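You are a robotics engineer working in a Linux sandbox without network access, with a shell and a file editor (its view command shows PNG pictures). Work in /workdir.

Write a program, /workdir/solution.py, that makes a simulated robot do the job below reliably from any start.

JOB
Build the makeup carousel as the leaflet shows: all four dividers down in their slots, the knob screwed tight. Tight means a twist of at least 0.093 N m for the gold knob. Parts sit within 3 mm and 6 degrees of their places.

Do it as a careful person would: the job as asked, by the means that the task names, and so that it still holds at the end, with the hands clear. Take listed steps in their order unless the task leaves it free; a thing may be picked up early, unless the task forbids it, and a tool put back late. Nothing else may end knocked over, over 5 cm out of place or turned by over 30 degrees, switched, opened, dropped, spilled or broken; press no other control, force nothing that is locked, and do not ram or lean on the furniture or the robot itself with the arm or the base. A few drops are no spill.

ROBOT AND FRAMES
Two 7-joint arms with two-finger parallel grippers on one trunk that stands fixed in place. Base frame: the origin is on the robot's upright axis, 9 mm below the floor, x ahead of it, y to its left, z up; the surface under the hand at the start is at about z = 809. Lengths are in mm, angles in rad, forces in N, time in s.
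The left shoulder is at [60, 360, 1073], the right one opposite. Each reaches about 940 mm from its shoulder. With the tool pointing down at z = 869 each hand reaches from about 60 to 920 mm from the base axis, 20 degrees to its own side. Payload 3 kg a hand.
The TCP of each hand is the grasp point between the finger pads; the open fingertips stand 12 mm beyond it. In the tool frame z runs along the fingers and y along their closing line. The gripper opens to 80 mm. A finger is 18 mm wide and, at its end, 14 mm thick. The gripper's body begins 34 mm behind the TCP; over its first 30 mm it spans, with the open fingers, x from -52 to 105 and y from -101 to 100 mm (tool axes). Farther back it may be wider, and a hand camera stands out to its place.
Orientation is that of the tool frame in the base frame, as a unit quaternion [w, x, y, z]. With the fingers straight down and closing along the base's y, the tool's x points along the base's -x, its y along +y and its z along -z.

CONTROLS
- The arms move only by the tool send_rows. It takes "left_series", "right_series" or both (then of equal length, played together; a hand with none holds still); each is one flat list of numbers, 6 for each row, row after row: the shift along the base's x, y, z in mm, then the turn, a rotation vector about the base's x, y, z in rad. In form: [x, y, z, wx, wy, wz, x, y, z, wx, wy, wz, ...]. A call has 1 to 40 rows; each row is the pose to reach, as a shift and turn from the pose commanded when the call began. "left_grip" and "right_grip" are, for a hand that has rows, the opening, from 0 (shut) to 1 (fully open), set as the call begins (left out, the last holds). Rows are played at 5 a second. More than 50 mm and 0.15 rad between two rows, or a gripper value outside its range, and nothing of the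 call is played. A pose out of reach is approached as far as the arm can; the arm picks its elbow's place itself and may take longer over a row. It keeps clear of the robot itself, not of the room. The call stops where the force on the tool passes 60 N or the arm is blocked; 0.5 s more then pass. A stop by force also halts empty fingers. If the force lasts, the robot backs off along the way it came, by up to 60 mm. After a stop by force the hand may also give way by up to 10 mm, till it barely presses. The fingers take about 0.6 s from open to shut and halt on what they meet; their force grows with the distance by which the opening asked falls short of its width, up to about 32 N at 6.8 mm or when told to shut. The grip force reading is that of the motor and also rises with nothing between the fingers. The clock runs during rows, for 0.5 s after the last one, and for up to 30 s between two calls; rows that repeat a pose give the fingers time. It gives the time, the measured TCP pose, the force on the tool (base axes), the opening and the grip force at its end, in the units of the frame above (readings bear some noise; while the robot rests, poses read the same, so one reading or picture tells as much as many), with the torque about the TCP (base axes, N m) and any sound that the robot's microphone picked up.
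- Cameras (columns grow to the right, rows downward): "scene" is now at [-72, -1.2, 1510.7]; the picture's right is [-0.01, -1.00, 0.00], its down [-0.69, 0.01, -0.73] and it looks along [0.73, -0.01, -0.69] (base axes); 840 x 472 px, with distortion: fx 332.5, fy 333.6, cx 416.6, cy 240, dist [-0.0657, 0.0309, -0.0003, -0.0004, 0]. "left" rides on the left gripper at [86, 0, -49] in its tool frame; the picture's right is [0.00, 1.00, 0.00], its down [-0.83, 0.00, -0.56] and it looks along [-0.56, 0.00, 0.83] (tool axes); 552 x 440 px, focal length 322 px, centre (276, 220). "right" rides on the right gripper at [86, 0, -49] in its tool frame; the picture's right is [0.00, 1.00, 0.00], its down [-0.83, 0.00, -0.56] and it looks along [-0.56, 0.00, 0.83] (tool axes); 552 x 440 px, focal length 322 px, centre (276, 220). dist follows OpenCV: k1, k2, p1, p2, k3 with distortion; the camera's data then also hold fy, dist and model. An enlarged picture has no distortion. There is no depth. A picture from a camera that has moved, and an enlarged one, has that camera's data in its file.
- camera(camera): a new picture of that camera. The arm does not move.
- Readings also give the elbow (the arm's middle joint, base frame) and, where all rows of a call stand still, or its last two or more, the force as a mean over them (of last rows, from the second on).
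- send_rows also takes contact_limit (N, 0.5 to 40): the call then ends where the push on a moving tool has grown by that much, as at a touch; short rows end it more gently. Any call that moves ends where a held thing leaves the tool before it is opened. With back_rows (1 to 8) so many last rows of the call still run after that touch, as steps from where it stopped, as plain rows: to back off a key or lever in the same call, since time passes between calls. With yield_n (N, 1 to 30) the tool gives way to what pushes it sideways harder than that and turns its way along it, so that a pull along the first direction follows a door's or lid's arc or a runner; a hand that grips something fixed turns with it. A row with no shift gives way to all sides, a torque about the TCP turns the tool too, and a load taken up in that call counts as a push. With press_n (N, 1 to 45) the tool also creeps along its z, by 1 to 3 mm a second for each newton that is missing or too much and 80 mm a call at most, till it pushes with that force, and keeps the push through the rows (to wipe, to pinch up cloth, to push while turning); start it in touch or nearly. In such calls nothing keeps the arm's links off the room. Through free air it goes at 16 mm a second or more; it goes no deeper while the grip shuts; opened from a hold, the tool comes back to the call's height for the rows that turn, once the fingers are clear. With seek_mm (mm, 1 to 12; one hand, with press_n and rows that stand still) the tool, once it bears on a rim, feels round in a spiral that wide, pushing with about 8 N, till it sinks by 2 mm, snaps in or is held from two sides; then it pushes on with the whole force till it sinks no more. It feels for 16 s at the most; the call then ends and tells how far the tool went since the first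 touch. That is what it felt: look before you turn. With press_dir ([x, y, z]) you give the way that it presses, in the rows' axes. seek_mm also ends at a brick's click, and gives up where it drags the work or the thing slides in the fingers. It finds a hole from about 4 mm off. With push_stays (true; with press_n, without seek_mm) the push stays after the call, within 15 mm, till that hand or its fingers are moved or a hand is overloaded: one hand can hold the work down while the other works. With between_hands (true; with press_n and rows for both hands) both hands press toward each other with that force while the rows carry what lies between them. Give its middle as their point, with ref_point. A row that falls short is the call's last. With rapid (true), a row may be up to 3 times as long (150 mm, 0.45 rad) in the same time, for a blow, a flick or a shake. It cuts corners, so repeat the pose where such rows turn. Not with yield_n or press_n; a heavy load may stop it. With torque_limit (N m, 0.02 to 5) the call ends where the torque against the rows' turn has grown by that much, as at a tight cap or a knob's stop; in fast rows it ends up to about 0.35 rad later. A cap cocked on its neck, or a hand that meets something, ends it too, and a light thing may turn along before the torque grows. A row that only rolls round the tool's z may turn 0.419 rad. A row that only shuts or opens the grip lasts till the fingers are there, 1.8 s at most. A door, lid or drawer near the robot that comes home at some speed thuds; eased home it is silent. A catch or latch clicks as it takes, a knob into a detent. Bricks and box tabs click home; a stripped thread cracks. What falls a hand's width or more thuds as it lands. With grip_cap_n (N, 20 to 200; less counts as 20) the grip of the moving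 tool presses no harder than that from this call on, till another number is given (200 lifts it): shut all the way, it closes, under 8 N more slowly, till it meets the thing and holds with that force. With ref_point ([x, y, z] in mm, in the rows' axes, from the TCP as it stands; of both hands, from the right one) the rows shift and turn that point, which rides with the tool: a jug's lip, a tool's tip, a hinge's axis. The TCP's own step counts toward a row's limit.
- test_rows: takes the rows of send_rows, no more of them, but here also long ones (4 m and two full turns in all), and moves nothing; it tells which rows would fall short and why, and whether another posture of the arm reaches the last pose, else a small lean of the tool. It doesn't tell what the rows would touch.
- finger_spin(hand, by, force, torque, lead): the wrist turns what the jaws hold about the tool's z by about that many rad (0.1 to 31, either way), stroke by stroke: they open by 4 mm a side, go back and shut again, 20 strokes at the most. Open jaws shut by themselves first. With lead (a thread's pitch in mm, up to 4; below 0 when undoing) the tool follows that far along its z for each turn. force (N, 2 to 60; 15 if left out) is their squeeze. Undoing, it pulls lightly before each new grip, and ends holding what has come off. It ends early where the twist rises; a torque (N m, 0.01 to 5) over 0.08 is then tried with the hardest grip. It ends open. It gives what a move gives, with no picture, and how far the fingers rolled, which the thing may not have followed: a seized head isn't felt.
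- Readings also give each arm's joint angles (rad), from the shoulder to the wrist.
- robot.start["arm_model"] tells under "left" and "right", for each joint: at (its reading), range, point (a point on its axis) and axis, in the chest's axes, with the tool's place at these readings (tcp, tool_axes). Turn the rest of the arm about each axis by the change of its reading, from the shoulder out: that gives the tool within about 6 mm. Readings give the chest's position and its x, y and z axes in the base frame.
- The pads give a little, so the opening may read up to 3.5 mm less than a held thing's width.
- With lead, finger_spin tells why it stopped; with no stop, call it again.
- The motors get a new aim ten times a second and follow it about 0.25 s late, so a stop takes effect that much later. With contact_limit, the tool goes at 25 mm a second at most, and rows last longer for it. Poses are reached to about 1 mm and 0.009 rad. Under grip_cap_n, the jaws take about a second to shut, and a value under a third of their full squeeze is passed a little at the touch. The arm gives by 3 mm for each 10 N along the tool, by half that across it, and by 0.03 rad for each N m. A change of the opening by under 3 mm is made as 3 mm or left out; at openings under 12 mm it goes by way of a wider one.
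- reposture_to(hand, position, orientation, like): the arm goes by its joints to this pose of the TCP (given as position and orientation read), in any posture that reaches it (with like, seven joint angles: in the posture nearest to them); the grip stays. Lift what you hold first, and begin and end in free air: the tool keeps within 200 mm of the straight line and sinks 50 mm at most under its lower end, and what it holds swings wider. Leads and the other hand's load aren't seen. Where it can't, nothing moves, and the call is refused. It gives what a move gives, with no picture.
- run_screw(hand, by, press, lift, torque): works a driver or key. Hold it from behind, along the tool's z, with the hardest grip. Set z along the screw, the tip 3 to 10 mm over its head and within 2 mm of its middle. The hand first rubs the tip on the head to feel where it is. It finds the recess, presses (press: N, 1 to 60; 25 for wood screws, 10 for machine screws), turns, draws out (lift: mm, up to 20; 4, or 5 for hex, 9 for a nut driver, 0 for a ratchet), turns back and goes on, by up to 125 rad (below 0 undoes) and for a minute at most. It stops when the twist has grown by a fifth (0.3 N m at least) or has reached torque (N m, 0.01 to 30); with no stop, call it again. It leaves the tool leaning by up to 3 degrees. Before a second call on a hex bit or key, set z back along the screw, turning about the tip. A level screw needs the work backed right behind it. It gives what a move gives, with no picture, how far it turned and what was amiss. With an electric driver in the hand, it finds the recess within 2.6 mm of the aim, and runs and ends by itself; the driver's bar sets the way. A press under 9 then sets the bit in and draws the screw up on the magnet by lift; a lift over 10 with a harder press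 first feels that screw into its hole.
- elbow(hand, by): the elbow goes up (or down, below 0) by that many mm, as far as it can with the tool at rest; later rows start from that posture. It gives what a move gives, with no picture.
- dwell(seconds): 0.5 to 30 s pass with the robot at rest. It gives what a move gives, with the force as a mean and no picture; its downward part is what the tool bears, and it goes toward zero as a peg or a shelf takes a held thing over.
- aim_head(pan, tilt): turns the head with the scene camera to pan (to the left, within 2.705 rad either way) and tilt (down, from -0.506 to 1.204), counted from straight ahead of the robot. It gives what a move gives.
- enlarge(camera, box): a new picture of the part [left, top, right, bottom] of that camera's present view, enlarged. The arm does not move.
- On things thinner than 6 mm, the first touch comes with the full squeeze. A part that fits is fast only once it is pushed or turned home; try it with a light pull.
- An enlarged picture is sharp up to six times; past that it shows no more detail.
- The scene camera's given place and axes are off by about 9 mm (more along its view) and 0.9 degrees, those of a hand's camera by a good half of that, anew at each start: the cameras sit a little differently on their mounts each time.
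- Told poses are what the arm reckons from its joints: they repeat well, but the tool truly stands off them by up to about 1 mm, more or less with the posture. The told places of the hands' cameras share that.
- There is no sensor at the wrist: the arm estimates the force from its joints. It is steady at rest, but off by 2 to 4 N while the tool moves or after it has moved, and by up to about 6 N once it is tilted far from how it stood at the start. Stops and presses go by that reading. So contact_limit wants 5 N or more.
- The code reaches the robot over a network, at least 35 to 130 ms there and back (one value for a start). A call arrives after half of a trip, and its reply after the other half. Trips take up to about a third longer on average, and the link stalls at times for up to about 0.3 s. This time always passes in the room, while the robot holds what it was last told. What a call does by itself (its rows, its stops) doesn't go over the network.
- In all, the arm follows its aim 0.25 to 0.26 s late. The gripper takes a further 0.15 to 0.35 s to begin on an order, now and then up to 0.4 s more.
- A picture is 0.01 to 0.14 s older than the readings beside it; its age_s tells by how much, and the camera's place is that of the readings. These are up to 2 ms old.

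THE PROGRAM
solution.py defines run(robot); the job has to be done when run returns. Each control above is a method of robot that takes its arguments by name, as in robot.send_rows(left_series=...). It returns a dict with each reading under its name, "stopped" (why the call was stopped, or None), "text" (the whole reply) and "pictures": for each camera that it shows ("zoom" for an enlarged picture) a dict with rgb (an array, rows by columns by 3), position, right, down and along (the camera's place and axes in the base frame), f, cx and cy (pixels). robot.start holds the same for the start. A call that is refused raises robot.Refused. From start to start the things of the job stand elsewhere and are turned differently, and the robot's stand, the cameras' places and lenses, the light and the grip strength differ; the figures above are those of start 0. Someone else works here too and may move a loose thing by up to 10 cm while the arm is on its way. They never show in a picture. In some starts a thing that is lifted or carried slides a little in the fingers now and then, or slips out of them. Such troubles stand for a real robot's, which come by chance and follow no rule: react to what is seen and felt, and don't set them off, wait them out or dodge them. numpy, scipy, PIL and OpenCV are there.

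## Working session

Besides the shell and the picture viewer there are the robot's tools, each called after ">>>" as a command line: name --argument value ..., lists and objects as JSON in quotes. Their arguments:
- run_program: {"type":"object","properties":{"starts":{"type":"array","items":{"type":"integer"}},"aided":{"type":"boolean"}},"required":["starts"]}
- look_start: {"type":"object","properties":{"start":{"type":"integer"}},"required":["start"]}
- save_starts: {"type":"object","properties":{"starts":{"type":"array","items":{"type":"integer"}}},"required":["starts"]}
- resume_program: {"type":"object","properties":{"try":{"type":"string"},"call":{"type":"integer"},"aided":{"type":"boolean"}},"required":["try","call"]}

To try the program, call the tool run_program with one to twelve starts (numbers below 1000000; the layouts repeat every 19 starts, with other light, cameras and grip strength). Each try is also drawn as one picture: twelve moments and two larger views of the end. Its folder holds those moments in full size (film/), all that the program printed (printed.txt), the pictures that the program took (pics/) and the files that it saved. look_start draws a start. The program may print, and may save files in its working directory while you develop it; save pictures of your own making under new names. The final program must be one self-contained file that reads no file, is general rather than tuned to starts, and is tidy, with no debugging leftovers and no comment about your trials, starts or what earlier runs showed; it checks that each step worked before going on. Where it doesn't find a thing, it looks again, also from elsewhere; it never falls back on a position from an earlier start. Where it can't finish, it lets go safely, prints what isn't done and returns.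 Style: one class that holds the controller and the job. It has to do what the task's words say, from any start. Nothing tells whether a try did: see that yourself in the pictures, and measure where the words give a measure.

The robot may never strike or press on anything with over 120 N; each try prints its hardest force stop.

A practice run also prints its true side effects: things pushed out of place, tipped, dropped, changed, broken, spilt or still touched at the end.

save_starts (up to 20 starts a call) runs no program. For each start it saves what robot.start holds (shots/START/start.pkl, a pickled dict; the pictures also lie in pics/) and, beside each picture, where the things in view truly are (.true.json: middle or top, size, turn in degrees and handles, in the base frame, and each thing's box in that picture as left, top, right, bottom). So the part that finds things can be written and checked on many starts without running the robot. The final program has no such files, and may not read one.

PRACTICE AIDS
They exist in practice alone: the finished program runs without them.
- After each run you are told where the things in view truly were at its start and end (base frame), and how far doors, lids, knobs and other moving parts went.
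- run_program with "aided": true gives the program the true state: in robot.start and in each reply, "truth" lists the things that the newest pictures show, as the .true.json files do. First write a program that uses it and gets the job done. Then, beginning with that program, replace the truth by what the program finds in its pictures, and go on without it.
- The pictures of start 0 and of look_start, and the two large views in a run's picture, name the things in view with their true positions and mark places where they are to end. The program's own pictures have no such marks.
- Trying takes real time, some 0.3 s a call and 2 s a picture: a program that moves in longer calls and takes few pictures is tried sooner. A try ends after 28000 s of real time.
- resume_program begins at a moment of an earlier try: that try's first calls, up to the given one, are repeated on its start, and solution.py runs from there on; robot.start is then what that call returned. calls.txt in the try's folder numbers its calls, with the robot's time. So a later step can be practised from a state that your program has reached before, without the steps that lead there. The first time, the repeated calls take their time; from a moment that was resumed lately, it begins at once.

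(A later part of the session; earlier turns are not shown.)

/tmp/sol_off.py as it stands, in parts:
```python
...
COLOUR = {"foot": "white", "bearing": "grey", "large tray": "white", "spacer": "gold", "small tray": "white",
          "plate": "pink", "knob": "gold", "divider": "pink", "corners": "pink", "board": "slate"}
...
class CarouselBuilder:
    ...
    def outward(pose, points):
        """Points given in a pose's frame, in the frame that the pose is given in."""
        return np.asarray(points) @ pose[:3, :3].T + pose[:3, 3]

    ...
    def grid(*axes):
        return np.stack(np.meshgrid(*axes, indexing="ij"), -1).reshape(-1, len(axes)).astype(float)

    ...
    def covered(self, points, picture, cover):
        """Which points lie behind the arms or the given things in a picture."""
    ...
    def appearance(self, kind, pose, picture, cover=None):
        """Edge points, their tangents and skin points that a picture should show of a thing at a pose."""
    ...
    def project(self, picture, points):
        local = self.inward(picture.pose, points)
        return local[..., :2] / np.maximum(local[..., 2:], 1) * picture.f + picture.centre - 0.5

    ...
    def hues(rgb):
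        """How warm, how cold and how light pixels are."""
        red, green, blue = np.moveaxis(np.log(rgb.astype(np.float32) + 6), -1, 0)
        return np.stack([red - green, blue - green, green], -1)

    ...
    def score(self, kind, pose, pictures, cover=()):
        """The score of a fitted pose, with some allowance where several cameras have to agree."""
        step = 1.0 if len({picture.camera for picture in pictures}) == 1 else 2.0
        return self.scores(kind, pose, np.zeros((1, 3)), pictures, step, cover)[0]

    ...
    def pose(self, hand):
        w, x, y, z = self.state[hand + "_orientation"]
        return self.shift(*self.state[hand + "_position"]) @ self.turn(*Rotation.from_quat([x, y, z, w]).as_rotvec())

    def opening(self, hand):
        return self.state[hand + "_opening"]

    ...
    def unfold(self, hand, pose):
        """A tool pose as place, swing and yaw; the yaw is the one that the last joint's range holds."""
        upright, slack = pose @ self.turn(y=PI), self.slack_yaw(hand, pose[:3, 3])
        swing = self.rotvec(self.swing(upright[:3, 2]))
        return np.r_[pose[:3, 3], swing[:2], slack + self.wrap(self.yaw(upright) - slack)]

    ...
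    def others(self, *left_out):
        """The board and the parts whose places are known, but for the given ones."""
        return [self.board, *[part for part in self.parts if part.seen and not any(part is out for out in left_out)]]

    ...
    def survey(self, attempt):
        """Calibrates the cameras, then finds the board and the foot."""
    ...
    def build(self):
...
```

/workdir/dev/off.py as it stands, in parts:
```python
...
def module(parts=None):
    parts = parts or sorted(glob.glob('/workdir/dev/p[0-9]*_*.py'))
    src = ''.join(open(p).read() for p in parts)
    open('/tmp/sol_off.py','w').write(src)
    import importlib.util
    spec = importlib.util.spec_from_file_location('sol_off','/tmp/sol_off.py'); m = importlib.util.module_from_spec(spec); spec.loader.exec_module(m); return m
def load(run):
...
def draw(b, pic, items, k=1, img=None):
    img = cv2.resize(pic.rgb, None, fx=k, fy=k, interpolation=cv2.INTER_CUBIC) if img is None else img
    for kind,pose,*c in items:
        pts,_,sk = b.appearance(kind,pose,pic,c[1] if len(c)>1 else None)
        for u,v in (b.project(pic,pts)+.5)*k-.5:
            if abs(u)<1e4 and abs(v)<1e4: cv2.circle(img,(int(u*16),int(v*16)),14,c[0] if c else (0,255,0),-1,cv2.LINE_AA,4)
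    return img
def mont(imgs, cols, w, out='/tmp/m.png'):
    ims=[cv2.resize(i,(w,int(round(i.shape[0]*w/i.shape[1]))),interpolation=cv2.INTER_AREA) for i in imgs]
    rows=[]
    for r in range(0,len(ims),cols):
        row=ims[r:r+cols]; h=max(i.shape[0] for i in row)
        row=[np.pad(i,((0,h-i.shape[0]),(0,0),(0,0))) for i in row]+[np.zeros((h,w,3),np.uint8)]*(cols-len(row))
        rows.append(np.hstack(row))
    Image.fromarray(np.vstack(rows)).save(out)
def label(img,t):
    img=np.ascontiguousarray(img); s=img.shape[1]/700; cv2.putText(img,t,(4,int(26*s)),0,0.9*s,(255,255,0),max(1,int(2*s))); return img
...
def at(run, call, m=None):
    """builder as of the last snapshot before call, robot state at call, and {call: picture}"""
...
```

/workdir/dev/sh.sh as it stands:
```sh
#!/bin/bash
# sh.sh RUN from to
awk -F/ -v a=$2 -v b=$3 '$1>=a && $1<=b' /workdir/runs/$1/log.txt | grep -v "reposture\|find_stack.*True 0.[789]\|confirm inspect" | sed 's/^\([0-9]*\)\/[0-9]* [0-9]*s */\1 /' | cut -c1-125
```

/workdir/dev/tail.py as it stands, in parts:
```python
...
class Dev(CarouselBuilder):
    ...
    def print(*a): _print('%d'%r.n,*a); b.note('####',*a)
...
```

```bash
cd /workdir/dev; cat > /tmp/v.py <<'EOF'
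from off import *
m=module(); log=load('024_start37')
ims=[]
for i,(n,kw,r) in enumerate(log[:63]):
    if n in('camera','enlarge'):
        v=list(r['pictures'].values())[0]; f=[t['centre'] for t in r.get('truth') or [] if t['name']=='carousel foot']
        print(i,kw['camera'],f)
        if i>40: ims.append(label(v['rgb'].copy(),f'{i}'))
mont(ims,3,500)
EOF
./py /tmp/v.py
```

```text
1 left [[619.0, -110.0, 884.0]]
2 right [[619.0, -110.0, 884.0]]
4 left [[619.0, -110.0, 884.0]]
5 right [[619.0, -110.0, 884.0]]
7 left [[619.0, -110.0, 884.0]]
8 right [[619.0, -110.0, 884.0]]
10 left [[619.0, -110.0, 884.0]]
11 right [[619.0, -110.0, 884.0]]
13 left [[619.0, -110.0, 884.0]]
14 right [[619.0, -110.0, 884.0]]
16 scene [[619.0, -110.0, 884.0]]
17 scene [[619.0, -110.0, 884.0]]
18 scene [[619.0, -110.0, 884.0]]
19 scene [[619.0, -110.0, 884.0]]
22 left [[650.0, -161.0, 884.0]]
24 left [[650.0, -161.0, 884.0]]
28 right [[650.0, -161.0, 884.0]]
30 right [[650.0, -161.0, 884.0]]
32 left [[650.0, -161.0, 884.0]]
33 right [[650.0, -161.0, 884.0]]
35 left [[650.0, -161.0, 884.0]]
36 right [[650.0, -161.0, 884.0]]
38 left [[650.0, -161.0, 884.0]]
39 right [[650.0, -161.0, 884.0]]
41 left [[650.0, -161.0, 884.0]]
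42 right [[650.0, -161.0, 884.0]]
44 left [[650.0, -161.0, 884.0]]
45 right [[650.0, -161.0, 884.0]]
47 scene [[650.0, -161.0, 884.0]]
48 scene [[650.0, -161.0, 884.0]]
49 scene [[650.0, -161.0, 884.0]]
50 scene [[650.0, -161.0, 884.0]]
53 left [[650.0, -161.0, 884.0]]
55 left [[650.0, -161.0, 884.0]]
59 right [[650.0, -161.0, 884.0]]
61 right [[650.0, -161.0, 884.0]]
```

View /tmp/m.png

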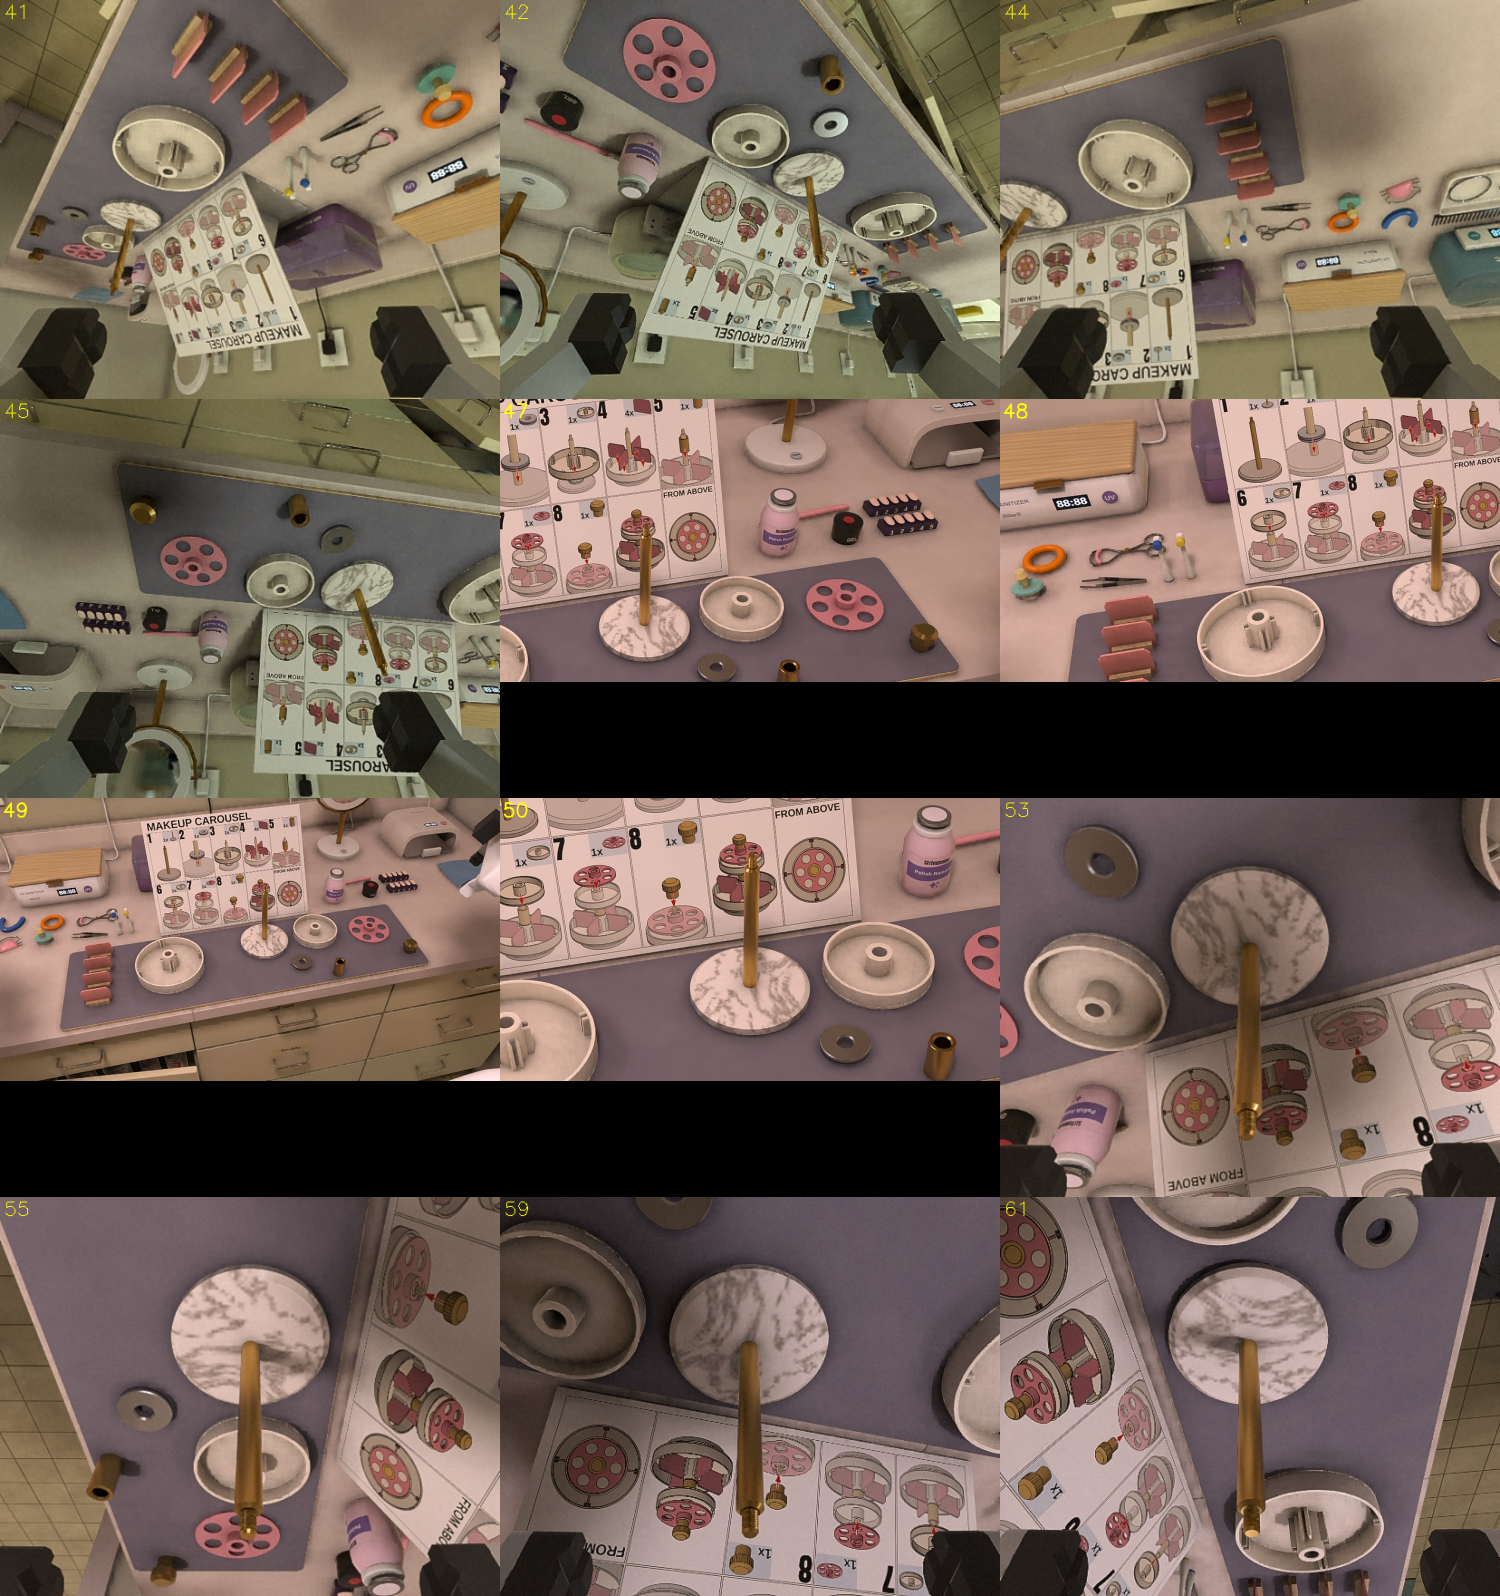

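```bash
cd /workdir/dev; cat > replay.py <<'EOF'
"""replay a logged run against the present code, as long as the calls agree in name"""
from off import *
class Replay:
    Refused=type('Refused',(Exception,),{})
    def __init__(s,log): s.log=log; s.start=log[0][2]; s.n=0
    def __getattr__(s,name):
        def f(**k):
            s.n+=1; n,kw,r=s.log[s.n]
            assert n==name,(s.n,n,name)
            return r
        return f
EOF
cat > /tmp/v.py <<'EOF'
from replay import *
m=module(); log=load('024_start37'); R=Replay(log)
class B(m.CarouselBuilder):
    def gauge(s,pics,first=4.0):
        try: super().gauge(pics,first)
        finally:
            print(R.n,'scale',round(s.scale,4),s.foot.pose[:3,3].round(1),s.tray.pose[:3,3].round(1),'foot',round(s.score('foot',s.foot.pose,pics),2),[round(float(s.score('foot',s.foot.pose,[p])),2) for p in pics],'tray',round(s.score('large tray',s.tray.pose,pics),2))
            s.last=pics
b=B(R)
for a in range(2):
    try: b.survey(a)
    except RuntimeError as e: print(e)
mont([draw(b,p,[('foot',b.foot.pose)],2) for p in b.last],3,600)
print(m.LIKELY,m.COLOUR)
EOF
./py /tmp/v.py
```

```text
18 scale 1.0164 [ 618.7 -109.1  800.9] [601.1  70.2 801.9] foot 0.86 [0.91, 0.83, 0.88, 0.86, 0.84, 0.84, 0.83, 0.84, 0.93] tray 0.93
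31 scale 1.0169 [ 618.8 -109.1  801. ] [601.1  69.6 801.7] foot 0.2 [0.91, 0.16, 0.07, 0.08, 0.06] tray 0.78
the foot is not to be seen
49 scale 1.0156 [ 649.6 -160.8  800.7] [601.1  70.1 801.8] foot 0.86 [0.88, 0.84, 0.88, 0.84, 0.85, 0.84, 0.83, 0.85, 0.89] tray 0.93
62 scale 1.0159 [ 649.8 -161.2  801.1] [601.2  69.9 801.6] foot 0.56 [0.82, 0.64, 0.5, 0.42, 0.4] tray 0.69
the foot is not to be seen
0.6 {'foot': 'white', 'bearing': 'grey', 'large tray': 'white', 'spacer': 'gold', 'small tray': 'white', 'plate': 'pink', 'knob': 'gold', 'divider': 'pink', 'corners': 'pink', 'board': 'slate'}
```

```bash
cd /workdir/dev; sed -n 1,330p p1_head.py
```

```text
"""Builds the makeup carousel: bearing, large tray, four dividers, spacer, small tray, plate, knob.

Lengths are in mm, angles in rad, poses are 4 x 4 matrices. A part's frame has its origin in the
middle of its underside and z up. The kit's shapes are given at nominal size; its true size and all
places are measured by fitting the shapes' edges to the pictures.
"""
import contextlib
import itertools
from types import SimpleNamespace

import cv2
import numpy as np
from scipy.optimize import least_squares
from scipy.spatial import cKDTree
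from scipy.spatial.distance import cdist
from scipy.spatial.transform import Rotation

PI = np.pi
SIDE = {"left": 1, "right": -1}
OTHER = {"left": "right", "right": "left"}

# Round parts: half of the cross-section as (radius, height), and the circles that show as edges.
PROFILE = {
    "foot": [(0, 0), (57.5, 0), (57.5, 9.7), (54.5, 12.6), (6.6, 12.6), (6.6, 150.4), (4.7, 152.3),
             (3.7, 152.3), (3.7, 162.5), (2.8, 163.6), (0, 163.6)],
    "bearing": [(7.2, 0), (23.1, 0), (23.1, 8.2), (22.2, 8.8), (8.7, 8.8), (7.2, 7.3)],
    "large tray": [(7.2, 0), (76.6, 0), (76.6, 26.4), (73.2, 26.4), (73.2, 3), (13.4, 3), (13.4, 46.7),
                   (12.7, 47.4), (8, 47.4), (7.2, 46.7)],
    "spacer": [(7.2, 0), (11.5, 0), (11.5, 38.4), (8.7, 38.6), (7.2, 37.1)],
    "small tray": [(7.2, 0), (53.8, 0), (53.8, 19.1), (50.2, 19.1), (50.2, 3), (13.4, 3), (13.4, 26.4),
                   (12.7, 27.1), (8, 27.1), (7.2, 26.4)],
    "plate": [(7.2, 0), (49.8, 0), (49.8, 3.6), (13.4, 3.8), (13.4, 15.1), (8, 15.4), (7.2, 14.5)],
    "knob": [(4, 0), (10.5, 0), (10.5, 15.4), (15.4, 15.4), (15.4, 26.8), (10.5, 30.7), (0, 30.7),
             (0, 12), (4, 12)],
}
CIRCLES = {
    "foot": [(57.5, 9.7), (57.5, 0.5), (2.8, 163.6)],
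    "bearing": [(23.1, 8.2), (23.1, 5.3), (7.2, 7.3)],
    "large tray": [(76.6, 26.4), (73.2, 26), (76.6, 0.5), (13.4, 46.7), (7.2, 46.7)],
    "spacer": [(11.5, 38.4), (7.2, 37.1), (11.5, 0.2), (7.2, 0.2)],
    "small tray": [(53.8, 19.1), (50.2, 18.8), (53.8, 0.5), (13.4, 26.4), (7.2, 26.4)],
    "plate": [(49.8, 3.6), (49.8, 0.3), (13.4, 15.1), (7.2, 14.5)],
    "knob": [(15.4, 26.8), (10.5, 30.7), (15.4, 15.4), (10.5, 0.2), (4, 0.2)],
}
COLOUR = {"foot": "white", "bearing": "grey", "large tray": "white", "spacer": "gold", "small tray": "white",
          "plate": "pink", "knob": "gold", "divider": "pink", "corners": "pink", "board": "slate"}
SLATE = (89, 80, 80)
ORDER = ["foot", "bearing", "large tray", *["divider"] * 4, "spacer", "small tray", "plate", "knob"]
# Height of each part's underside over the foot's underside in the finished carousel.
SEAT = {"bearing": 12.6, "large tray": 21.4, "divider": 25.5, "spacer": 69.2, "small tray": 107.9,
        "plate": 135.0, "knob": 152.3}
DIVIDER = [(-28, 0), (28, 0), (29, 2), (29, 36), (24, 44), (-24, 44), (-29, 36), (-29, 2)]  # x, z
HEIGHT = {kind: max(z for _, z in outline) for kind, outline in {**PROFILE, "divider": DIVIDER}.items()}
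SLOT_RADIUS = 43.3
# Angles by which the parts that can fall over are tipped on a level top, and anywhere else.
RESTING = {"divider": (0, PI / 2), "spacer": (0, PI / 2), "knob": (0, 1.26, PI / 2, PI)}
TUMBLED = {"divider": (np.linspace(0, 1.4, 7), np.linspace(0, PI, 15)), "spacer": (np.linspace(0, PI / 2, 8),),
           "knob": (np.linspace(0, PI, 15),)}
# Where round parts are held: the pads' lowest level, their middle, their highest level, and the width.
HOLDS = {"bearing": [(0.5, 5, 60, 46.2)], "large tray": [(38.4, 44, 99, 26.8)], "small tray": [(6, 21, 60, 26.8)],
         "plate": [(4.8, 11, 60, 26.8)], "spacer": [(0, 30, 60, 23), (-9, 8, 60, 23)],
         "knob": [(0, 22, 60, 30.8), (-30, 7, 14.4, 21)]}
# Parts that go far down the rod are held at a lean, so that the rod passes beside the palm.
LEAN = {"bearing": -0.72, "large tray": -0.72, "spacer": -0.72}
PITCH = 1.25  # of the knob's thread
TORQUES = (0.15, 0.13, 0.11)  # N m, all over what counts as tight; the lower ones in case the foot turns along
TOLERANCE, ATTEMPTS = 2.6, 20
LIKELY, SURE = 0.6, 0.68  # scores of a match between a shape and pictures

# The board in its own frame, whose origin is the middle of its top, and the room that is kept clear
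# behind it. Boxes are (x from, x to, y from, y to, z from, z to).
BOARD = (112, 410.5, 7.5)  # half depth, half length, thickness
STANDS = [(-57.5 + 46 * i, 335) for i in range(4)]
RAILS = [(x + side - 3.5, x + side + 3.5, y - 24, y + 24, 0, 11) for x, y in STANDS for side in (-5.3, 5.3)]
KEEP_CLEAR = [(150, 215, -335, -255, 0, 95), (150, 185, 245, 315, 0, 80), (160, 240, -560, -335, 0, 30),
              (280, 280, -760, 760, 0, 350)]
LEAFLET = ((112, 215, 0), (305, 215, 270))  # lower and upper left corner

# The hand in its tool frame.
HAND_BOXES = [(-15, 15, -98, 98, -44, -34), (-21, 21, -104, 104, -100, -44), (-52, -29, -20, 20, -80, -37),
              (76, 106, -13, 13, -72, -38), (62, 78, -7, 7, -78, -60), (48, 62, -7, 7, -84, -67),
              (21, 48, -7, 7, -96, -73), (-40, 40, -40, 40, -150, -100), (-50, 50, -50, 50, -270, -150)]
FINGER_BOXES = [(-8.7, 8.7, 0, 14.3, -5.5, 12.4), (-10, 10, 8.5, 21, -19, -5.5), (-11, 11, 12, 27, -34, -19)]
FINGER_EDGES = [((6.4, 41, 11.4), (6.4, 52, 11.4)), ((8.75, 49.5, -5), (8.75, 49.5, 8.5)),
                ((8.75, 54.3, -5), (8.75, 54.3, 8.5)), ((8, 48.5, -5.5), (-8, 48.5, -5.5)),
                ((-8.6, 40.5, -5.5), (-8.6, 47.5, -5.5)), ((-8.7, 40, -5), (-8.7, 40, 0.5))]
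SHOULDER = (60, 360, 1073)
ARM_AHEAD = [0.1, 0.1, -0.15, 1.8, 0.0, 1.2, -0.7]  # joint angles with the elbow up and the fingers down
ARM_LENGTH, ARM_RADIUS, WRIST_OFFSET, WRIST_BACK = 711, 62, 88, 207


class CarouselBuilder:
    """The controller of the arms and cameras, and the job."""

    def __init__(self, robot):
        self.robot = robot
        self.state = dict(robot.start)
        self.scale = 1.0
        self.shapes = {kind: self.make_shape(kind) for kind in [*COLOUR, "ribs", "fingers"]}
        self.camera_error = {camera: np.eye(4) for camera in ("left", "right", "scene")}
        self.tint = {camera: self.hues(np.array(SLATE)) for camera in self.camera_error}
        self.mount = {}
        self.board, *self.parts = [SimpleNamespace(kind=kind, pose=np.eye(4), seen=False, fitted=False, hand=None,
                                                   grip=None, width=0, tried=[]) for kind in ["board", *ORDER]]
        self.foot, self.tray, self.dividers = self.parts[0], self.parts[2], self.parts[3:7]
        self.fixtures = np.zeros((0, 3))
        self.held = None
        self.rest_joints = {}
        self.tight = False

    # ---------------------------------------------------------------- geometry

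    @staticmethod
    def shift(x=0.0, y=0.0, z=0.0):
        pose = np.eye(4)
        pose[:3, 3] = x, y, z
        return pose

    @staticmethod
    def turn(x=0.0, y=0.0, z=0.0):
        pose = np.eye(4)
        pose[:3, :3] = cv2.Rodrigues(np.array([x, y, z], float))[0]
        return pose

    @staticmethod
    def rotvec(pose):
        return Rotation.from_matrix(pose[:3, :3]).as_rotvec()

    @staticmethod
    def outward(pose, points):
        """Points given in a pose's frame, in the frame that the pose is given in."""
        return np.asarray(points) @ pose[:3, :3].T + pose[:3, 3]

    @staticmethod
    def inward(pose, points):
        return (np.asarray(points) - pose[:3, 3]) @ pose[:3, :3]

    @staticmethod
    def unit(vectors):
        return vectors / (np.linalg.norm(vectors, axis=-1, keepdims=True) + 1e-12)

    @staticmethod
    def wrap(angle, period=2 * PI):
        return (angle + period / 2) % period - period / 2

    @staticmethod
    def grid(*axes):
        return np.stack(np.meshgrid(*axes, indexing="ij"), -1).reshape(-1, len(axes)).astype(float)

    @staticmethod
    def around(count):
        return np.arange(count) * 2 * PI / count

    def swing(self, axis):
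        """The least turn that takes straight up to this axis."""
        sideways = np.array([-axis[1], axis[0] + 1e-9, 0])
        return self.turn(*self.unit(sideways) * np.arccos(np.clip(axis[2], -1, 1)))

    def yaw(self, pose):
        level = self.swing(pose[:3, 2]).T @ pose
        return np.arctan2(level[1, 0], level[0, 0])

    def tool(self, yaw=0.0, lean=0.0):
        """Fingers down, the camera looking toward yaw; a lean above 0 lowers the camera's side."""
        return self.turn(z=yaw) @ self.turn(y=PI - lean)

    def apart(self, a, b):
        """Distance and angle between two poses."""
        return np.linalg.norm(a[:3, 3] - b[:3, 3]), np.linalg.norm(self.rotvec(a[:3, :3].T @ b[:3, :3]))

    # ---------------------------------------------------------------- shapes

    def along_lines(self, lines, spacing):
        """Points with their tangents, as rows of six numbers."""
        rows = [np.zeros((0, 6))]
        for a, b in np.array(lines, float).reshape(-1, 2, 3):
            count = max(1, round(np.linalg.norm(b - a) / spacing))
            points = a + np.outer((np.arange(count) + 0.5) / count, b - a)
            rows.append(np.c_[points, np.tile(self.unit(b - a), (count, 1))])
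        return np.vstack(rows)

    def along_circle(self, radius, z):
        angle = self.around(int(14 + 0.8 * radius))
        cos, sin = np.cos(angle), np.sin(angle)
        return np.c_[radius * cos, radius * sin, z + 0 * cos, -sin, cos, 0 * cos]

    @staticmethod
    def board_outline():
        x, y, _ = BOARD
        return [((side, -y, 0), (side, y, 0)) for side in (-x, x)] + [((-x, end, 0), (x, end, 0)) for end in (-y, y)]

    def rib_boxes(self):
        return [np.sort(self.outward(self.turn(z=angle), [(near, y - 1.2, 0), (far, y + 1.2, top)]), 0).T.ravel()
                for angle in self.around(4) for y in (-3.45, 3.45) for near, far, top in ((66.8, 74, 26), (12, 18.4, 37))]

    def make_shape(self, kind):
        """A thing's sharp edges, its round walls, points on its skin, and what it fills."""
        shape = SimpleNamespace(walls=[], skin=np.zeros((0, 3)), section=None, boxes=[])
        if kind in PROFILE:
            profile = np.array(PROFILE[kind])
            sides = list(zip(profile, np.roll(profile, -1, 0)))
            shape.edges = np.vstack([self.along_circle(*circle) for circle in CIRCLES[kind]])
            shape.walls = [(a[0], a[1], b[1]) for a, b in sides if a[0] == b[0] and b[1] > a[1] + 5]
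            rings = self.along_lines([((*a, 0), (*b, 0)) for a, b in sides if a[0] + b[0] > 0], 4)
            shape.skin = np.array([(r * np.cos(a), r * np.sin(a), z) for r, z in rings[:, :2]
                                   for a in self.around(int(4 + 1.4 * r))])
            section = cv2.fillPoly(np.zeros((700, 340), np.uint8), [np.rint(profile * 4 + (0, 4)).astype(np.int32)], 1)
            shape.section = cv2.erode(section, np.ones((5, 5), np.uint8)) > 0
            shape.boxes = self.rib_boxes() if kind == "large tray" else []
        elif kind == "divider":
            corners = list(zip(DIVIDER, DIVIDER[1:] + DIVIDER[:1]))
            rims = self.along_lines([((a[0], y, a[1]), (b[0], y, b[1])) for a, b in corners for y in (-1.3, 1.3)], 2.5)
            across = self.along_lines([((x, -0.9, z), (x, 0.9, z)) for x, z in DIVIDER[2:]], 0.6)
            faces = self.grid(np.linspace(-25, 25, 17), (-1.3, 1.3), np.linspace(3, 40, 13))
            shape.edges, shape.skin = np.vstack([rims, across]), np.vstack([faces, rims[::2, :3]])
            shape.boxes = [(-28.7, 28.7, -1.1, 1.1, 0.3, 36), (-24, 24, -1.1, 1.1, 36, 43.7)]
        elif kind == "corners":
            lines = np.array([[(x, y, z) for x, z in line] for y in (-1.3, 1.3)
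                              for line in (((28.5, 37), (24.5, 43)), ((29, 1), (29, 5)), ((25.5, 0), (28, 0)))])
            spots = np.array([(x, y, z) for y in (-1.3, 1.3) for x, z in ((27.5, 2.5), (26.5, 1.5), (24.5, 39))])
            shape.edges = self.along_lines([lines, lines * (-1, 1, 1)], 1)
            shape.skin, shape.boxes = np.vstack([spots, spots * (-1, 1, 1)]), self.make_shape("divider").boxes
        elif kind == "ribs":
            lines = [line for end, root, top in ((66.5, 73, 25.5), (18.7, 13.4, 36.5)) for y in (-4.9, -2, 2, 4.9)
                     for line in (((end, y, 6), (end, y, top)), ((end, y, top), (root, y, top)))]
            shape.edges = np.vstack([self.along_lines(self.outward(self.turn(z=a), lines), 2) for a in self.around(4)])
            shape.section, shape.boxes = self.make_shape("large tray").section, self.rib_boxes()
        elif kind == "board":
            x, y, _ = BOARD
            outline = self.board_outline()
            shape.edges = np.vstack([self.along_lines(outline[:2], 24), self.along_lines(outline[2:], 9)])
            shape.skin = self.grid((12 - x, -60, x - 12), np.linspace(12 - y, y - 12, 16), [0])
            shape.boxes = RAILS
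        else:
            shape.edges = self.along_lines([FINGER_EDGES, np.multiply(FINGER_EDGES, (1, -1, 1))], 1.5)
        return shape

    def size(self, kind):
        return 1.0 if kind == "fingers" else self.scale

    def skin(self, kind, pose):
        return self.outward(pose, self.shapes[kind].skin * self.scale)

    def middle(self, kind, pose):
        return self.outward(pose, (0, 0, HEIGHT.get(kind, 0) * self.scale / 2))

    def flip(self, kind):
        """The change of pose that stands a part on its head."""
        return self.shift(z=HEIGHT[kind] * self.scale) @ self.turn(x=PI)

    def radius(self, kind):
        """Radius of a ball round a thing's middle that holds it."""
        outline = np.array(PROFILE.get(kind, DIVIDER if kind == "divider" else [(BOARD[1], 0)]))
        return np.hypot(outline[:, 0], outline[:, 1] - outline[:, 1].max() / 2).max() * self.scale

    def box_points(self, boxes, spacing):
        return np.vstack([self.grid(*[np.linspace(a, b, 1 + int(np.ceil((b - a) / spacing)))
                                      for a, b in np.reshape(box, (3, 2))]) for box in boxes])

    @staticmethod
    def box_distance(boxes, points):
        """Distance from each point to the nearest box; below 0 inside."""
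        nearest = np.full(points.shape[:-1], np.inf)
        for box in np.asarray(boxes, float):
            beyond = np.maximum(box[::2] - points, points - box[1::2])
            inside = np.minimum(beyond.max(-1), 0)
            nearest = np.minimum(nearest, np.linalg.norm(np.maximum(beyond, 0), axis=-1) + inside)
        return nearest

    @staticmethod
    def boxes_hide(boxes, points, eye):
        boxes = np.array(boxes, float).reshape(-1, 1, 3, 2)
        crossings = np.sort((boxes - points[..., None]) / (eye - points + 1e-9)[..., None], -1)
        housing = 1 - 45 / np.linalg.norm(eye - points, axis=1)
        return (np.maximum(crossings[..., 0].max(-1), 0) < np.minimum(crossings[..., 1].min(-1), housing)).any(0)

    def ball_hides(self, centre, radius, points, eye):
        rays, lengths = self.unit(points - eye), np.linalg.norm(points - eye, axis=1)
        nearest = eye + rays * np.clip(rays @ (centre - eye), 0, lengths)[:, None]
        return np.linalg.norm(nearest - centre, axis=1) < radius

    def hides(self, kind, points, eye):
        """Which points a shape hides from an eye; all in the shape's own frame."""
        shape = self.shapes[kind]
        hidden = self.boxes_hide(shape.boxes, points, eye)
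        if shape.section is not None:
            rays = points[:, None] + self.unit(eye - points)[:, None] * np.r_[1:8, 8:190:2.5][:, None]
            rows = np.clip(rays[..., 2] * 4 + 4.5, 0, 699).astype(int)
            columns = np.clip(np.hypot(rays[..., 0], rays[..., 1]) * 4 + 0.5, 0, 339).astype(int)
            hidden |= shape.section[rows, columns].any(1)
        return hidden

    @staticmethod
    def finger_boxes(opening):
        boxes = np.add(FINGER_BOXES, (0, 0, opening / 2, opening / 2, 0, 0))
        return np.vstack([boxes, boxes[:, [0, 1, 3, 2, 4, 5]] * (1, 1, -1, -1, 1, 1)])

    def covered(self, points, picture, cover):
        """Which points lie behind the arms or the given things in a picture."""
        eye = picture.pose[:3, 3]
        hidden = np.zeros(len(points), bool)
        for hand, (pose, opening) in picture.hands.items():
            boxes = [*HAND_BOXES, *self.finger_boxes(opening)]
            hidden |= self.boxes_hide(boxes, self.inward(pose, points), self.inward(pose, eye))
            for centre in self.forearm(hand, pose):
                hidden |= self.ball_hides(centre, ARM_RADIUS, points, eye)
        for thing in cover:
            pose = picture.hands[thing.hand][0] @ thing.grip if thing.hand else thing.pose
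            behind = self.ball_hides(self.middle(thing.kind, pose), self.radius(thing.kind), points, eye) & ~hidden
            if behind.any():
                hidden[behind] = self.hides(thing.kind, self.inward(pose, points[behind]) / self.scale,
                                            self.inward(pose, eye) / self.scale)
        return hidden

    def appearance(self, kind, pose, picture, cover=None):
        """Edge points, their tangents and skin points that a picture should show of a thing at a pose."""
        shape, size = self.shapes[kind], self.size(kind)
        eye = self.inward(pose, picture.pose[:3, 3]) / size
        bearing, off_axis = np.arctan2(eye[1], eye[0]), np.hypot(eye[0], eye[1])
        flanks = [[(r * np.cos(a), r * np.sin(a), z) for z in heights] for r, *heights in shape.walls
                  if off_axis > 1.3 * r for a in bearing + np.arccos(r / off_axis) * np.array([-1, 1])]
        edges = np.vstack([shape.edges, self.along_lines(flanks, 3)])
        local = np.vstack([edges[:, :3], shape.skin[::1 + len(shape.skin) // 70]])
        points = self.outward(pose, local * size)
        shown = ~self.hides(kind, local, eye)
        if cover is not None:
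            shown &= ~self.covered(points, picture, cover)
        count = len(edges)
        return points[:count][shown[:count]], edges[shown[:count], 3:] @ pose[:3, :3].T, points[count:][shown[count:]]
```

View /tmp/m.png

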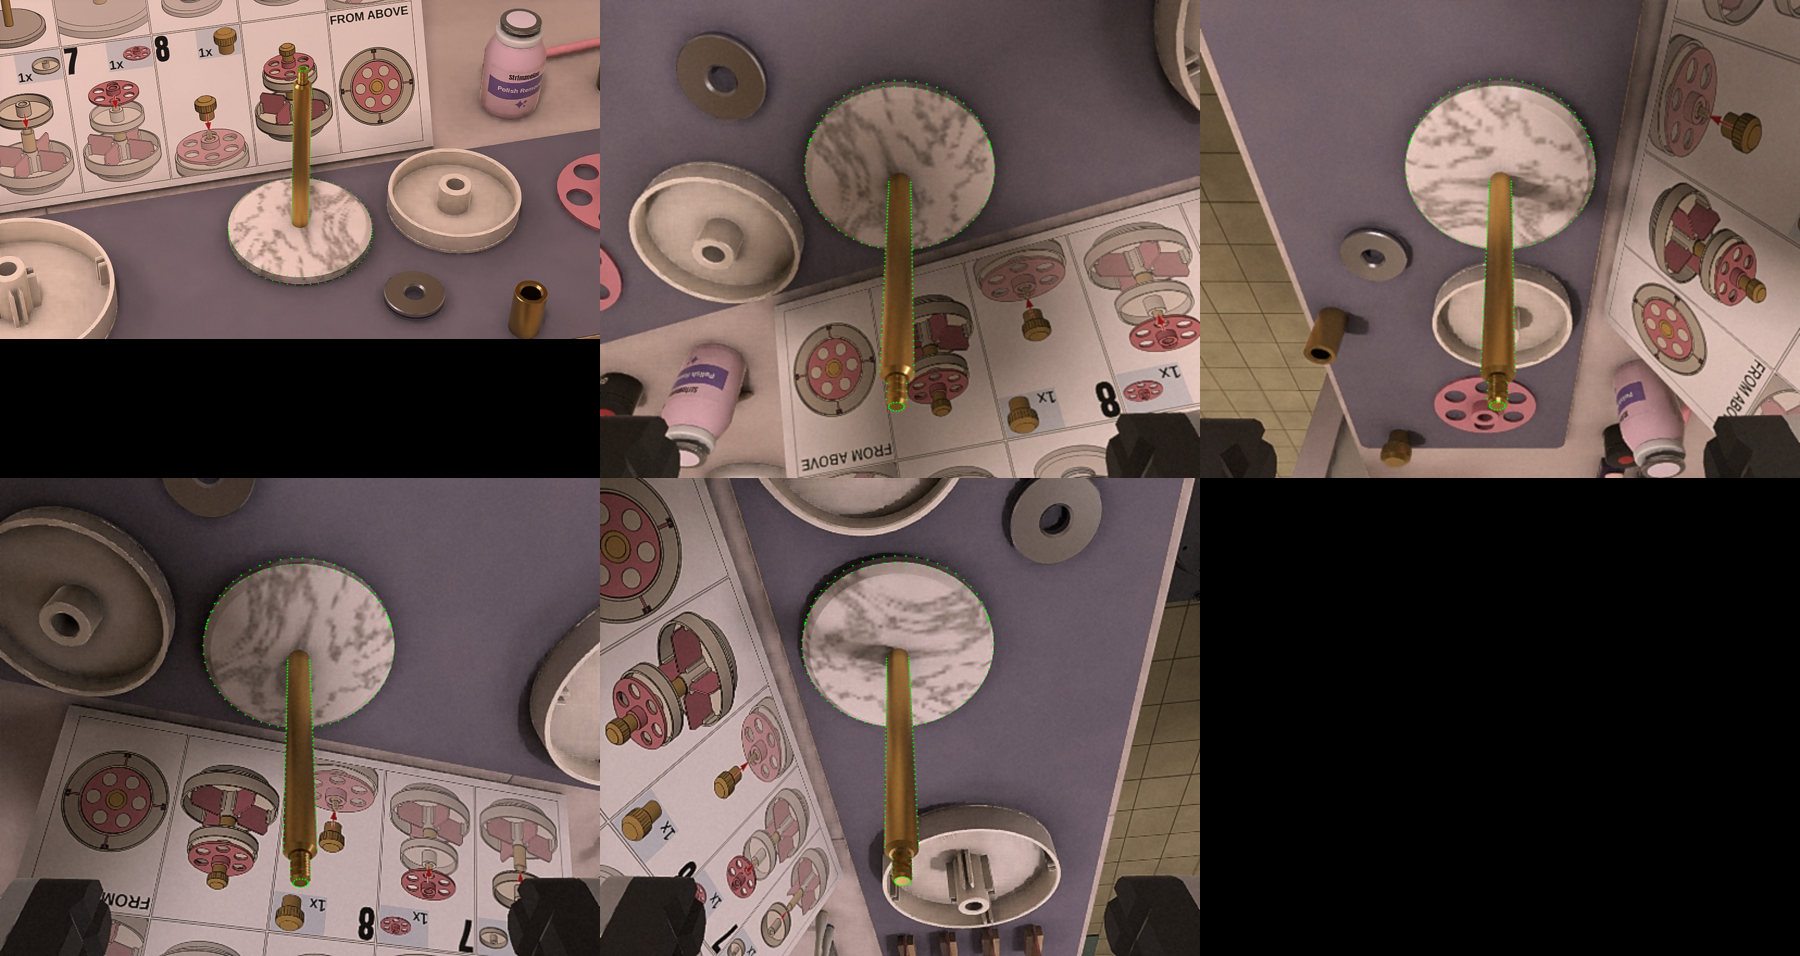

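```bash
cd /workdir/dev; cat > /tmp/v.py <<'EOF'
from replay import *
import sys
m=module()
for run in sys.argv[1:]:
  log=load(run); R=Replay(log)
  class B(m.CarouselBuilder):
    def gauge(s,pics,first=4.0):
        try: super().gauge(pics,first)
        finally:
          if len(pics)==5 or run.endswith('37'):
            sc=s.score('foot',s.foot.pose,pics); c=m.COLOUR.pop('foot'); e=s.score('foot',s.foot.pose,pics); m.COLOUR['foot']=c
            print(run,R.n,'foot',round(sc,2),'edges',round(e,2))
            for p in pics[:5]:
                out=[]
                for kind,pose in (('board',s.board.pose),('foot',s.foot.pose)):
                    P=s.outward(s.board.pose,s.grid(range(-100,101,10),range(-400,401,10),[0])) if kind=='board' else s.appearance(kind,pose,p,())[2]
                    px=s.project(p,P).astype(int); cc,rr=px[((px>=0)&(px<p.rgb.shape[1::-1])).all(1)].T
                    out.append((np.median(s.hues(cv2.blur(p.rgb,(5,5))[rr,cc]),0)-s.tint[p.camera]).round(2))
                print('   ',p.camera,*out)
  b=B(R)
  for a in range(2):
    try: b.survey(a); break
    except RuntimeError as e: print(e)
EOF
./py /tmp/v.py 024_start37 024_start36 024_start27 | tail -28
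```

```text
    right [ 0.13  0.04 -0.1 ] [ 0.13  0.01 -0.05]
    right [ 0.13  0.07 -0.13] [ 0.12 -0.01 -0.1 ]
the foot is not to be seen
024_start37 49 foot 0.86 edges 0.89
    scene [-0.   -0.01  0.02] [-0.01 -0.12  0.44]
    left [ 0.   -0.1   0.01] [-0.01 -0.13  0.4 ]
    right [ 0.   -0.06 -0.04] [ 0.   -0.15  0.38]
    left [-0.   -0.05  0.09] [ 0.01 -0.15  0.44]
    right [-0.01 -0.01 -0.02] [-0.   -0.15  0.36]
024_start37 62 foot 0.56 edges 0.92
    scene [-0.   -0.01  0.04] [-0.   -0.13  0.4 ]
    left [ 0.09  0.06 -0.11] [ 0.11 -0.12 -0.12]
    left [ 0.08  0.07 -0.04] [ 0.09 -0.06  0.34]
    right [ 0.13  0.05 -0.09] [ 0.15 -0.07  0.03]
    right [ 0.13  0.06 -0.02] [ 0.13 -0.04  0.35]
the foot is not to be seen
024_start36 31 foot 0.9 edges 0.93
    scene [-0.01 -0.01  0.05] [-0.02 -0.11  0.58]
    left [-0.08 -0.1  -0.07] [-0.06 -0.22  0.16]
    left [-0.08 -0.05  0.01] [-0.09 -0.17  0.5 ]
    right [-0.07 -0.18  0.09] [-0.06 -0.27  0.34]
    right [-0.07 -0.13  0.17] [-0.08 -0.24  0.57]
024_start27 31 foot 0.89 edges 0.92
    scene [-0.   -0.01  0.07] [ 0.   -0.12  0.54]
    left [-0.05 -0.02 -0.14] [-0.03 -0.2  -0.08]
    left [-0.06 -0.01  0.06] [-0.05 -0.15  0.31]
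    right [-0.01 -0.14  0.19] [ 0.   -0.23  0.37]
    right [-0.01 -0.13  0.16] [-0.01 -0.2   0.63]
```

```bash
cd /workdir/dev; cat > ev_tint.py <<'EOF'
from replay import *
import sys, pickle
m=module(sorted(glob.glob('/workdir/bak/dev024/p?_*.py')))
class B(m.CarouselBuilder):
    def newtint(s,p):
        pts=s.outward(s.board.pose,s.grid(range(-100,101,8),range(-392,393,8),[0]))
        px=s.project(p,pts).astype(int); ins=((px>=0)&(px<p.rgb.shape[1::-1])).all(1)
        c,r=px[ins][~s.covered(pts[ins],p,s.others())].T
        h=s.hues(cv2.blur(p.rgb,(5,5))[r,c]); u=s.tint[p.camera]; n0=len(h)
        h=h[(abs(h-u)<(.22,.3,.6)).all(1)]
        return np.median(np.vstack([h,np.tile(u,(10,1))]),0),len(h),n0
    def colour_match(s,p,rgb,col):
        if not hasattr(p,'t'): return super().colour_match(p,rgb,col)
        old=s.tint[p.camera]; s.tint[p.camera]=p.t; r=super().colour_match(p,rgb,col); s.tint[p.camera]=old; return r
    def confirm(s,part,g,pics,*a,**k):
        r=super().confirm(part,g,pics,*a,**k); who=sys._getframe(1).f_code.co_name
        if r:
            cov=s.others(part); new=[]; info=[]
            for p in pics:
                if 'new' not in p.cache: t,n,n0=s.newtint(p); p.cache['new']=SimpleNamespace(**{**vars(p),'cache':{},'t':t,'n':n})
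                q=p.cache['new']; new.append(q)
                P=s.appearance(part.kind,part.pose,p,cov)[2]; px=s.project(p,P).astype(int); cc,rr=px[((px>=0)&(px<p.rgb.shape[1::-1])).all(1)].T
                if len(cc)>3: info.append((p.camera,q.n,q.t-s.tint[p.camera],s.hues(cv2.blur(p.rgb,(3,3))[rr,cc])-s.tint[p.camera]))
            OUT.append((run,R.n,who,part.kind,s.score(part.kind,part.pose,pics,cov),s.score(part.kind,part.pose,new,cov),info))
        return r
for run in sys.argv[1:]:
    OUT=[]; log=load(run); R=Replay(log)
    try: B(R).build()
    except AssertionError as e: print(run,'diverged',e)
    pickle.dump(OUT,open(f'/tmp/tint_{run}.pkl','wb'))
EOF
mkdir -p ../bak/dev024; cp p?_*.py ../bak/dev024/
(./py ev_tint.py 024_start27 024_start29 024_start31 > /tmp/a.txt 2>&1 & sleep 5; ./py ev_tint.py 024_start34 024_start35 024_start36 > /tmp/b.txt 2>&1; wait); cat /tmp/a.txt /tmp/b.txt
```

```text
Still running in the background as job /tmp/bash_jobs.1000/5b05aee230a5 (pid 6133).
```

```bash
cd /workdir/dev; sh sh.sh 024_start35 225 330 | cut -c1-170; echo; sh sh.sh 024_start27 360 385;  echo; sh sh.sh 024_start29 360 390; sh sh.sh 024_start36 30 56
```

```text
225 choose divider left final True cost 0.18 open 18.6 [775.77, 420.65, 854.24, -0.3, -0.01, -1.53] cpu 1.02
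229 confirm sight divider True 0.94 1 err [0.5, -0.3, 0.3] tilt 1/0
231 feel short 0.5 [0.0, 1.5, -2.2] 
241 confirm measure_grip divider False 0.49 3 
241 #### divider: it does not sit well in the fingers
243 feel short 3.0 [-0.4, 0.1, 3.3] STOP
251 inspect divider False [-1.36, -128.01, -25.75]
254 confirm take_stock divider False 0.06 3 
255 choose divider right final False cost 0.84 open 73.72 [656.9, -65.47, 825.67, -0.0, 0.0, 1.04] cpu 10.33
259 confirm sight divider True 0.92 1 err [-0.0, 0.0, 1.1] tilt 89/90
261 feel short 0.31 [0.7, -0.1, 0.6] 
263 #### divider: the other hand cannot take it as it is held
265 feel short 2.96 [2.2, 1.0, 0.2] STOP
272 inspect divider False [-1.06, -125.4, -24.46]
276 choose divider right final False cost 0.71 open 73.72 [665.13, -73.4, 825.56, 0.0, 0.0, 1.57] cpu 5.33
280 confirm sight divider True 0.92 1 err [0.1, 0.6, 0.9] tilt 89/90
282 feel short 0.66 [2.0, -0.4, 1.2] 
284 #### divider: the other hand cannot take it as it is held
286 feel short 2.88 [-0.3, 0.2, 4.9] 
293 inspect divider False [19.88, -133.91, -24.55]
297 choose divider right final False cost 0.71 open 73.72 [665.56, -73.25, 825.44, 0.0, -0.0, 0.52] cpu 3.95
301 confirm sight divider True 0.91 1 err [-0.8, 0.1, 1.2] tilt 89/90
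303 feel short 0.81 [0.1, 0.7, 1.6] STOP
305 #### divider: the other hand cannot take it as it is held
307 feel short 2.8 [1.8, -1.1, 1.5] STOP
314 inspect divider False [19.74, -134.83, -24.74]
318 choose divider right final False cost 0.73 open 59.79 [671.13, -83.87, 825.26, 0.0, 0.0, 2.09] cpu 4.0
322 confirm sight divider True 0.89 1 err [0.0, -0.3, 0.7] tilt 90/90
324 feel short 0.58 [0.4, -0.7, -0.2] 

360 inspect plate True [-0.28, -0.28, -0.57]
367 choose knob right final False cost 0.12 open 47.28 [751.71, -62.96, 832.52, 0.48, -0.08, 1.41] cpu 4.79
371 confirm sight knob True 0.78 1 err [0.4, -0.5, 0.4] tilt 0/0
373 feel short 0.81 [0.7, -1.2, 0.2] 
375 #### knob: the other hand cannot take it as it is held
377 feel short 3.18 [2.0, -1.6, 1.0] STOP
385 inspect knob False [-65.12, -119.59, -154.52]

362 inspect plate True [-0.04, -0.7, -0.8]
369 choose knob right final False cost 0.05 open 47.48 [648.62, -588.62, 833.89, 0.15, 0.08, -1.09] cpu 5.71
373 confirm sight knob True 0.81 1 err [-0.4, -1.0, -0.7] tilt 73/73
375 feel short 1.18 [0.6, -1.2, -0.2] 
377 #### knob: the other hand cannot take it as it is held
380 feel short 0.35 [0.0, -1.9, 1.3] 
388 inspect knob False [-101.19, 98.58, -106.05]
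31 gauge 100.04 [604.91, -131.07, 801.51] err [-0.1, -1.1, -0.7] tilt 0/0
38 choose bearing right final True cost 0.0 open 62.22 [532.97, -272.52, 817.08, -0.72, 0.04, 1.52] cpu 16.59
42 confirm sight bearing True 0.97 1 err [0.0, -0.3, -0.4] tilt 0/0
42 #### bearing: there is less room round it than it seemed
49 inspect bearing False [-65.26, -146.23, -12.66]
53 choose bearing right final True cost 0.01 open 62.22 [531.94, -272.27, 817.01, -0.64, -0.33, 2.05] cpu 1.92
```

```bash
cd /workdir/dev; cat > /tmp/v.py <<'EOF'
from off import *
m,b,P=at('024_start35',241)
ks=[k for k in P if k>=236]; print(ks,[P[k].camera for k in ks])
mont([label(P[k].rgb.copy(),f'{k} {P[k].camera}') for k in ks],3,560)
print([ (t['centre'],t['yaw'],t['tilt']) for t in b.truth if 'divider' in t['name']])
for h in m.SIDE: print(h,b.unfold(h,b.pose(h)).round(2),b.opening(h))
EOF
./py /tmp/v.py
```

```text
[239, 240, 241] ['scene', 'left', 'right']
[([719.0, 26.0, 860.0], 84.0, 0), ([766.0, 65.0, 860.0], 174.0, 0), ([728.0, 111.0, 860.0], -97.0, 0), ([681.0, 73.0, 920.0], -6.0, 0)]
left [ 6.659e+02  7.520e+01  9.391e+02 -3.000e-02 -3.000e-01 -1.100e-01] 2.1
right [ 4.1000e+02 -3.5720e+02  1.1352e+03  3.9000e-01 -3.1000e-01  9.0000e-01] 80.1
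```

View /tmp/m.png

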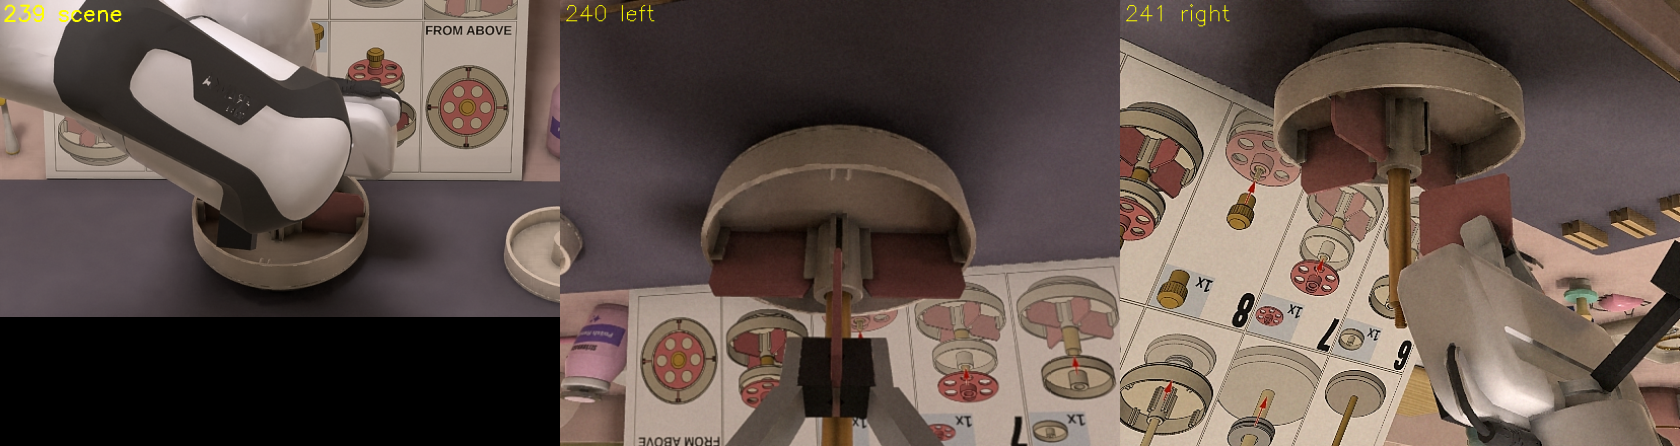

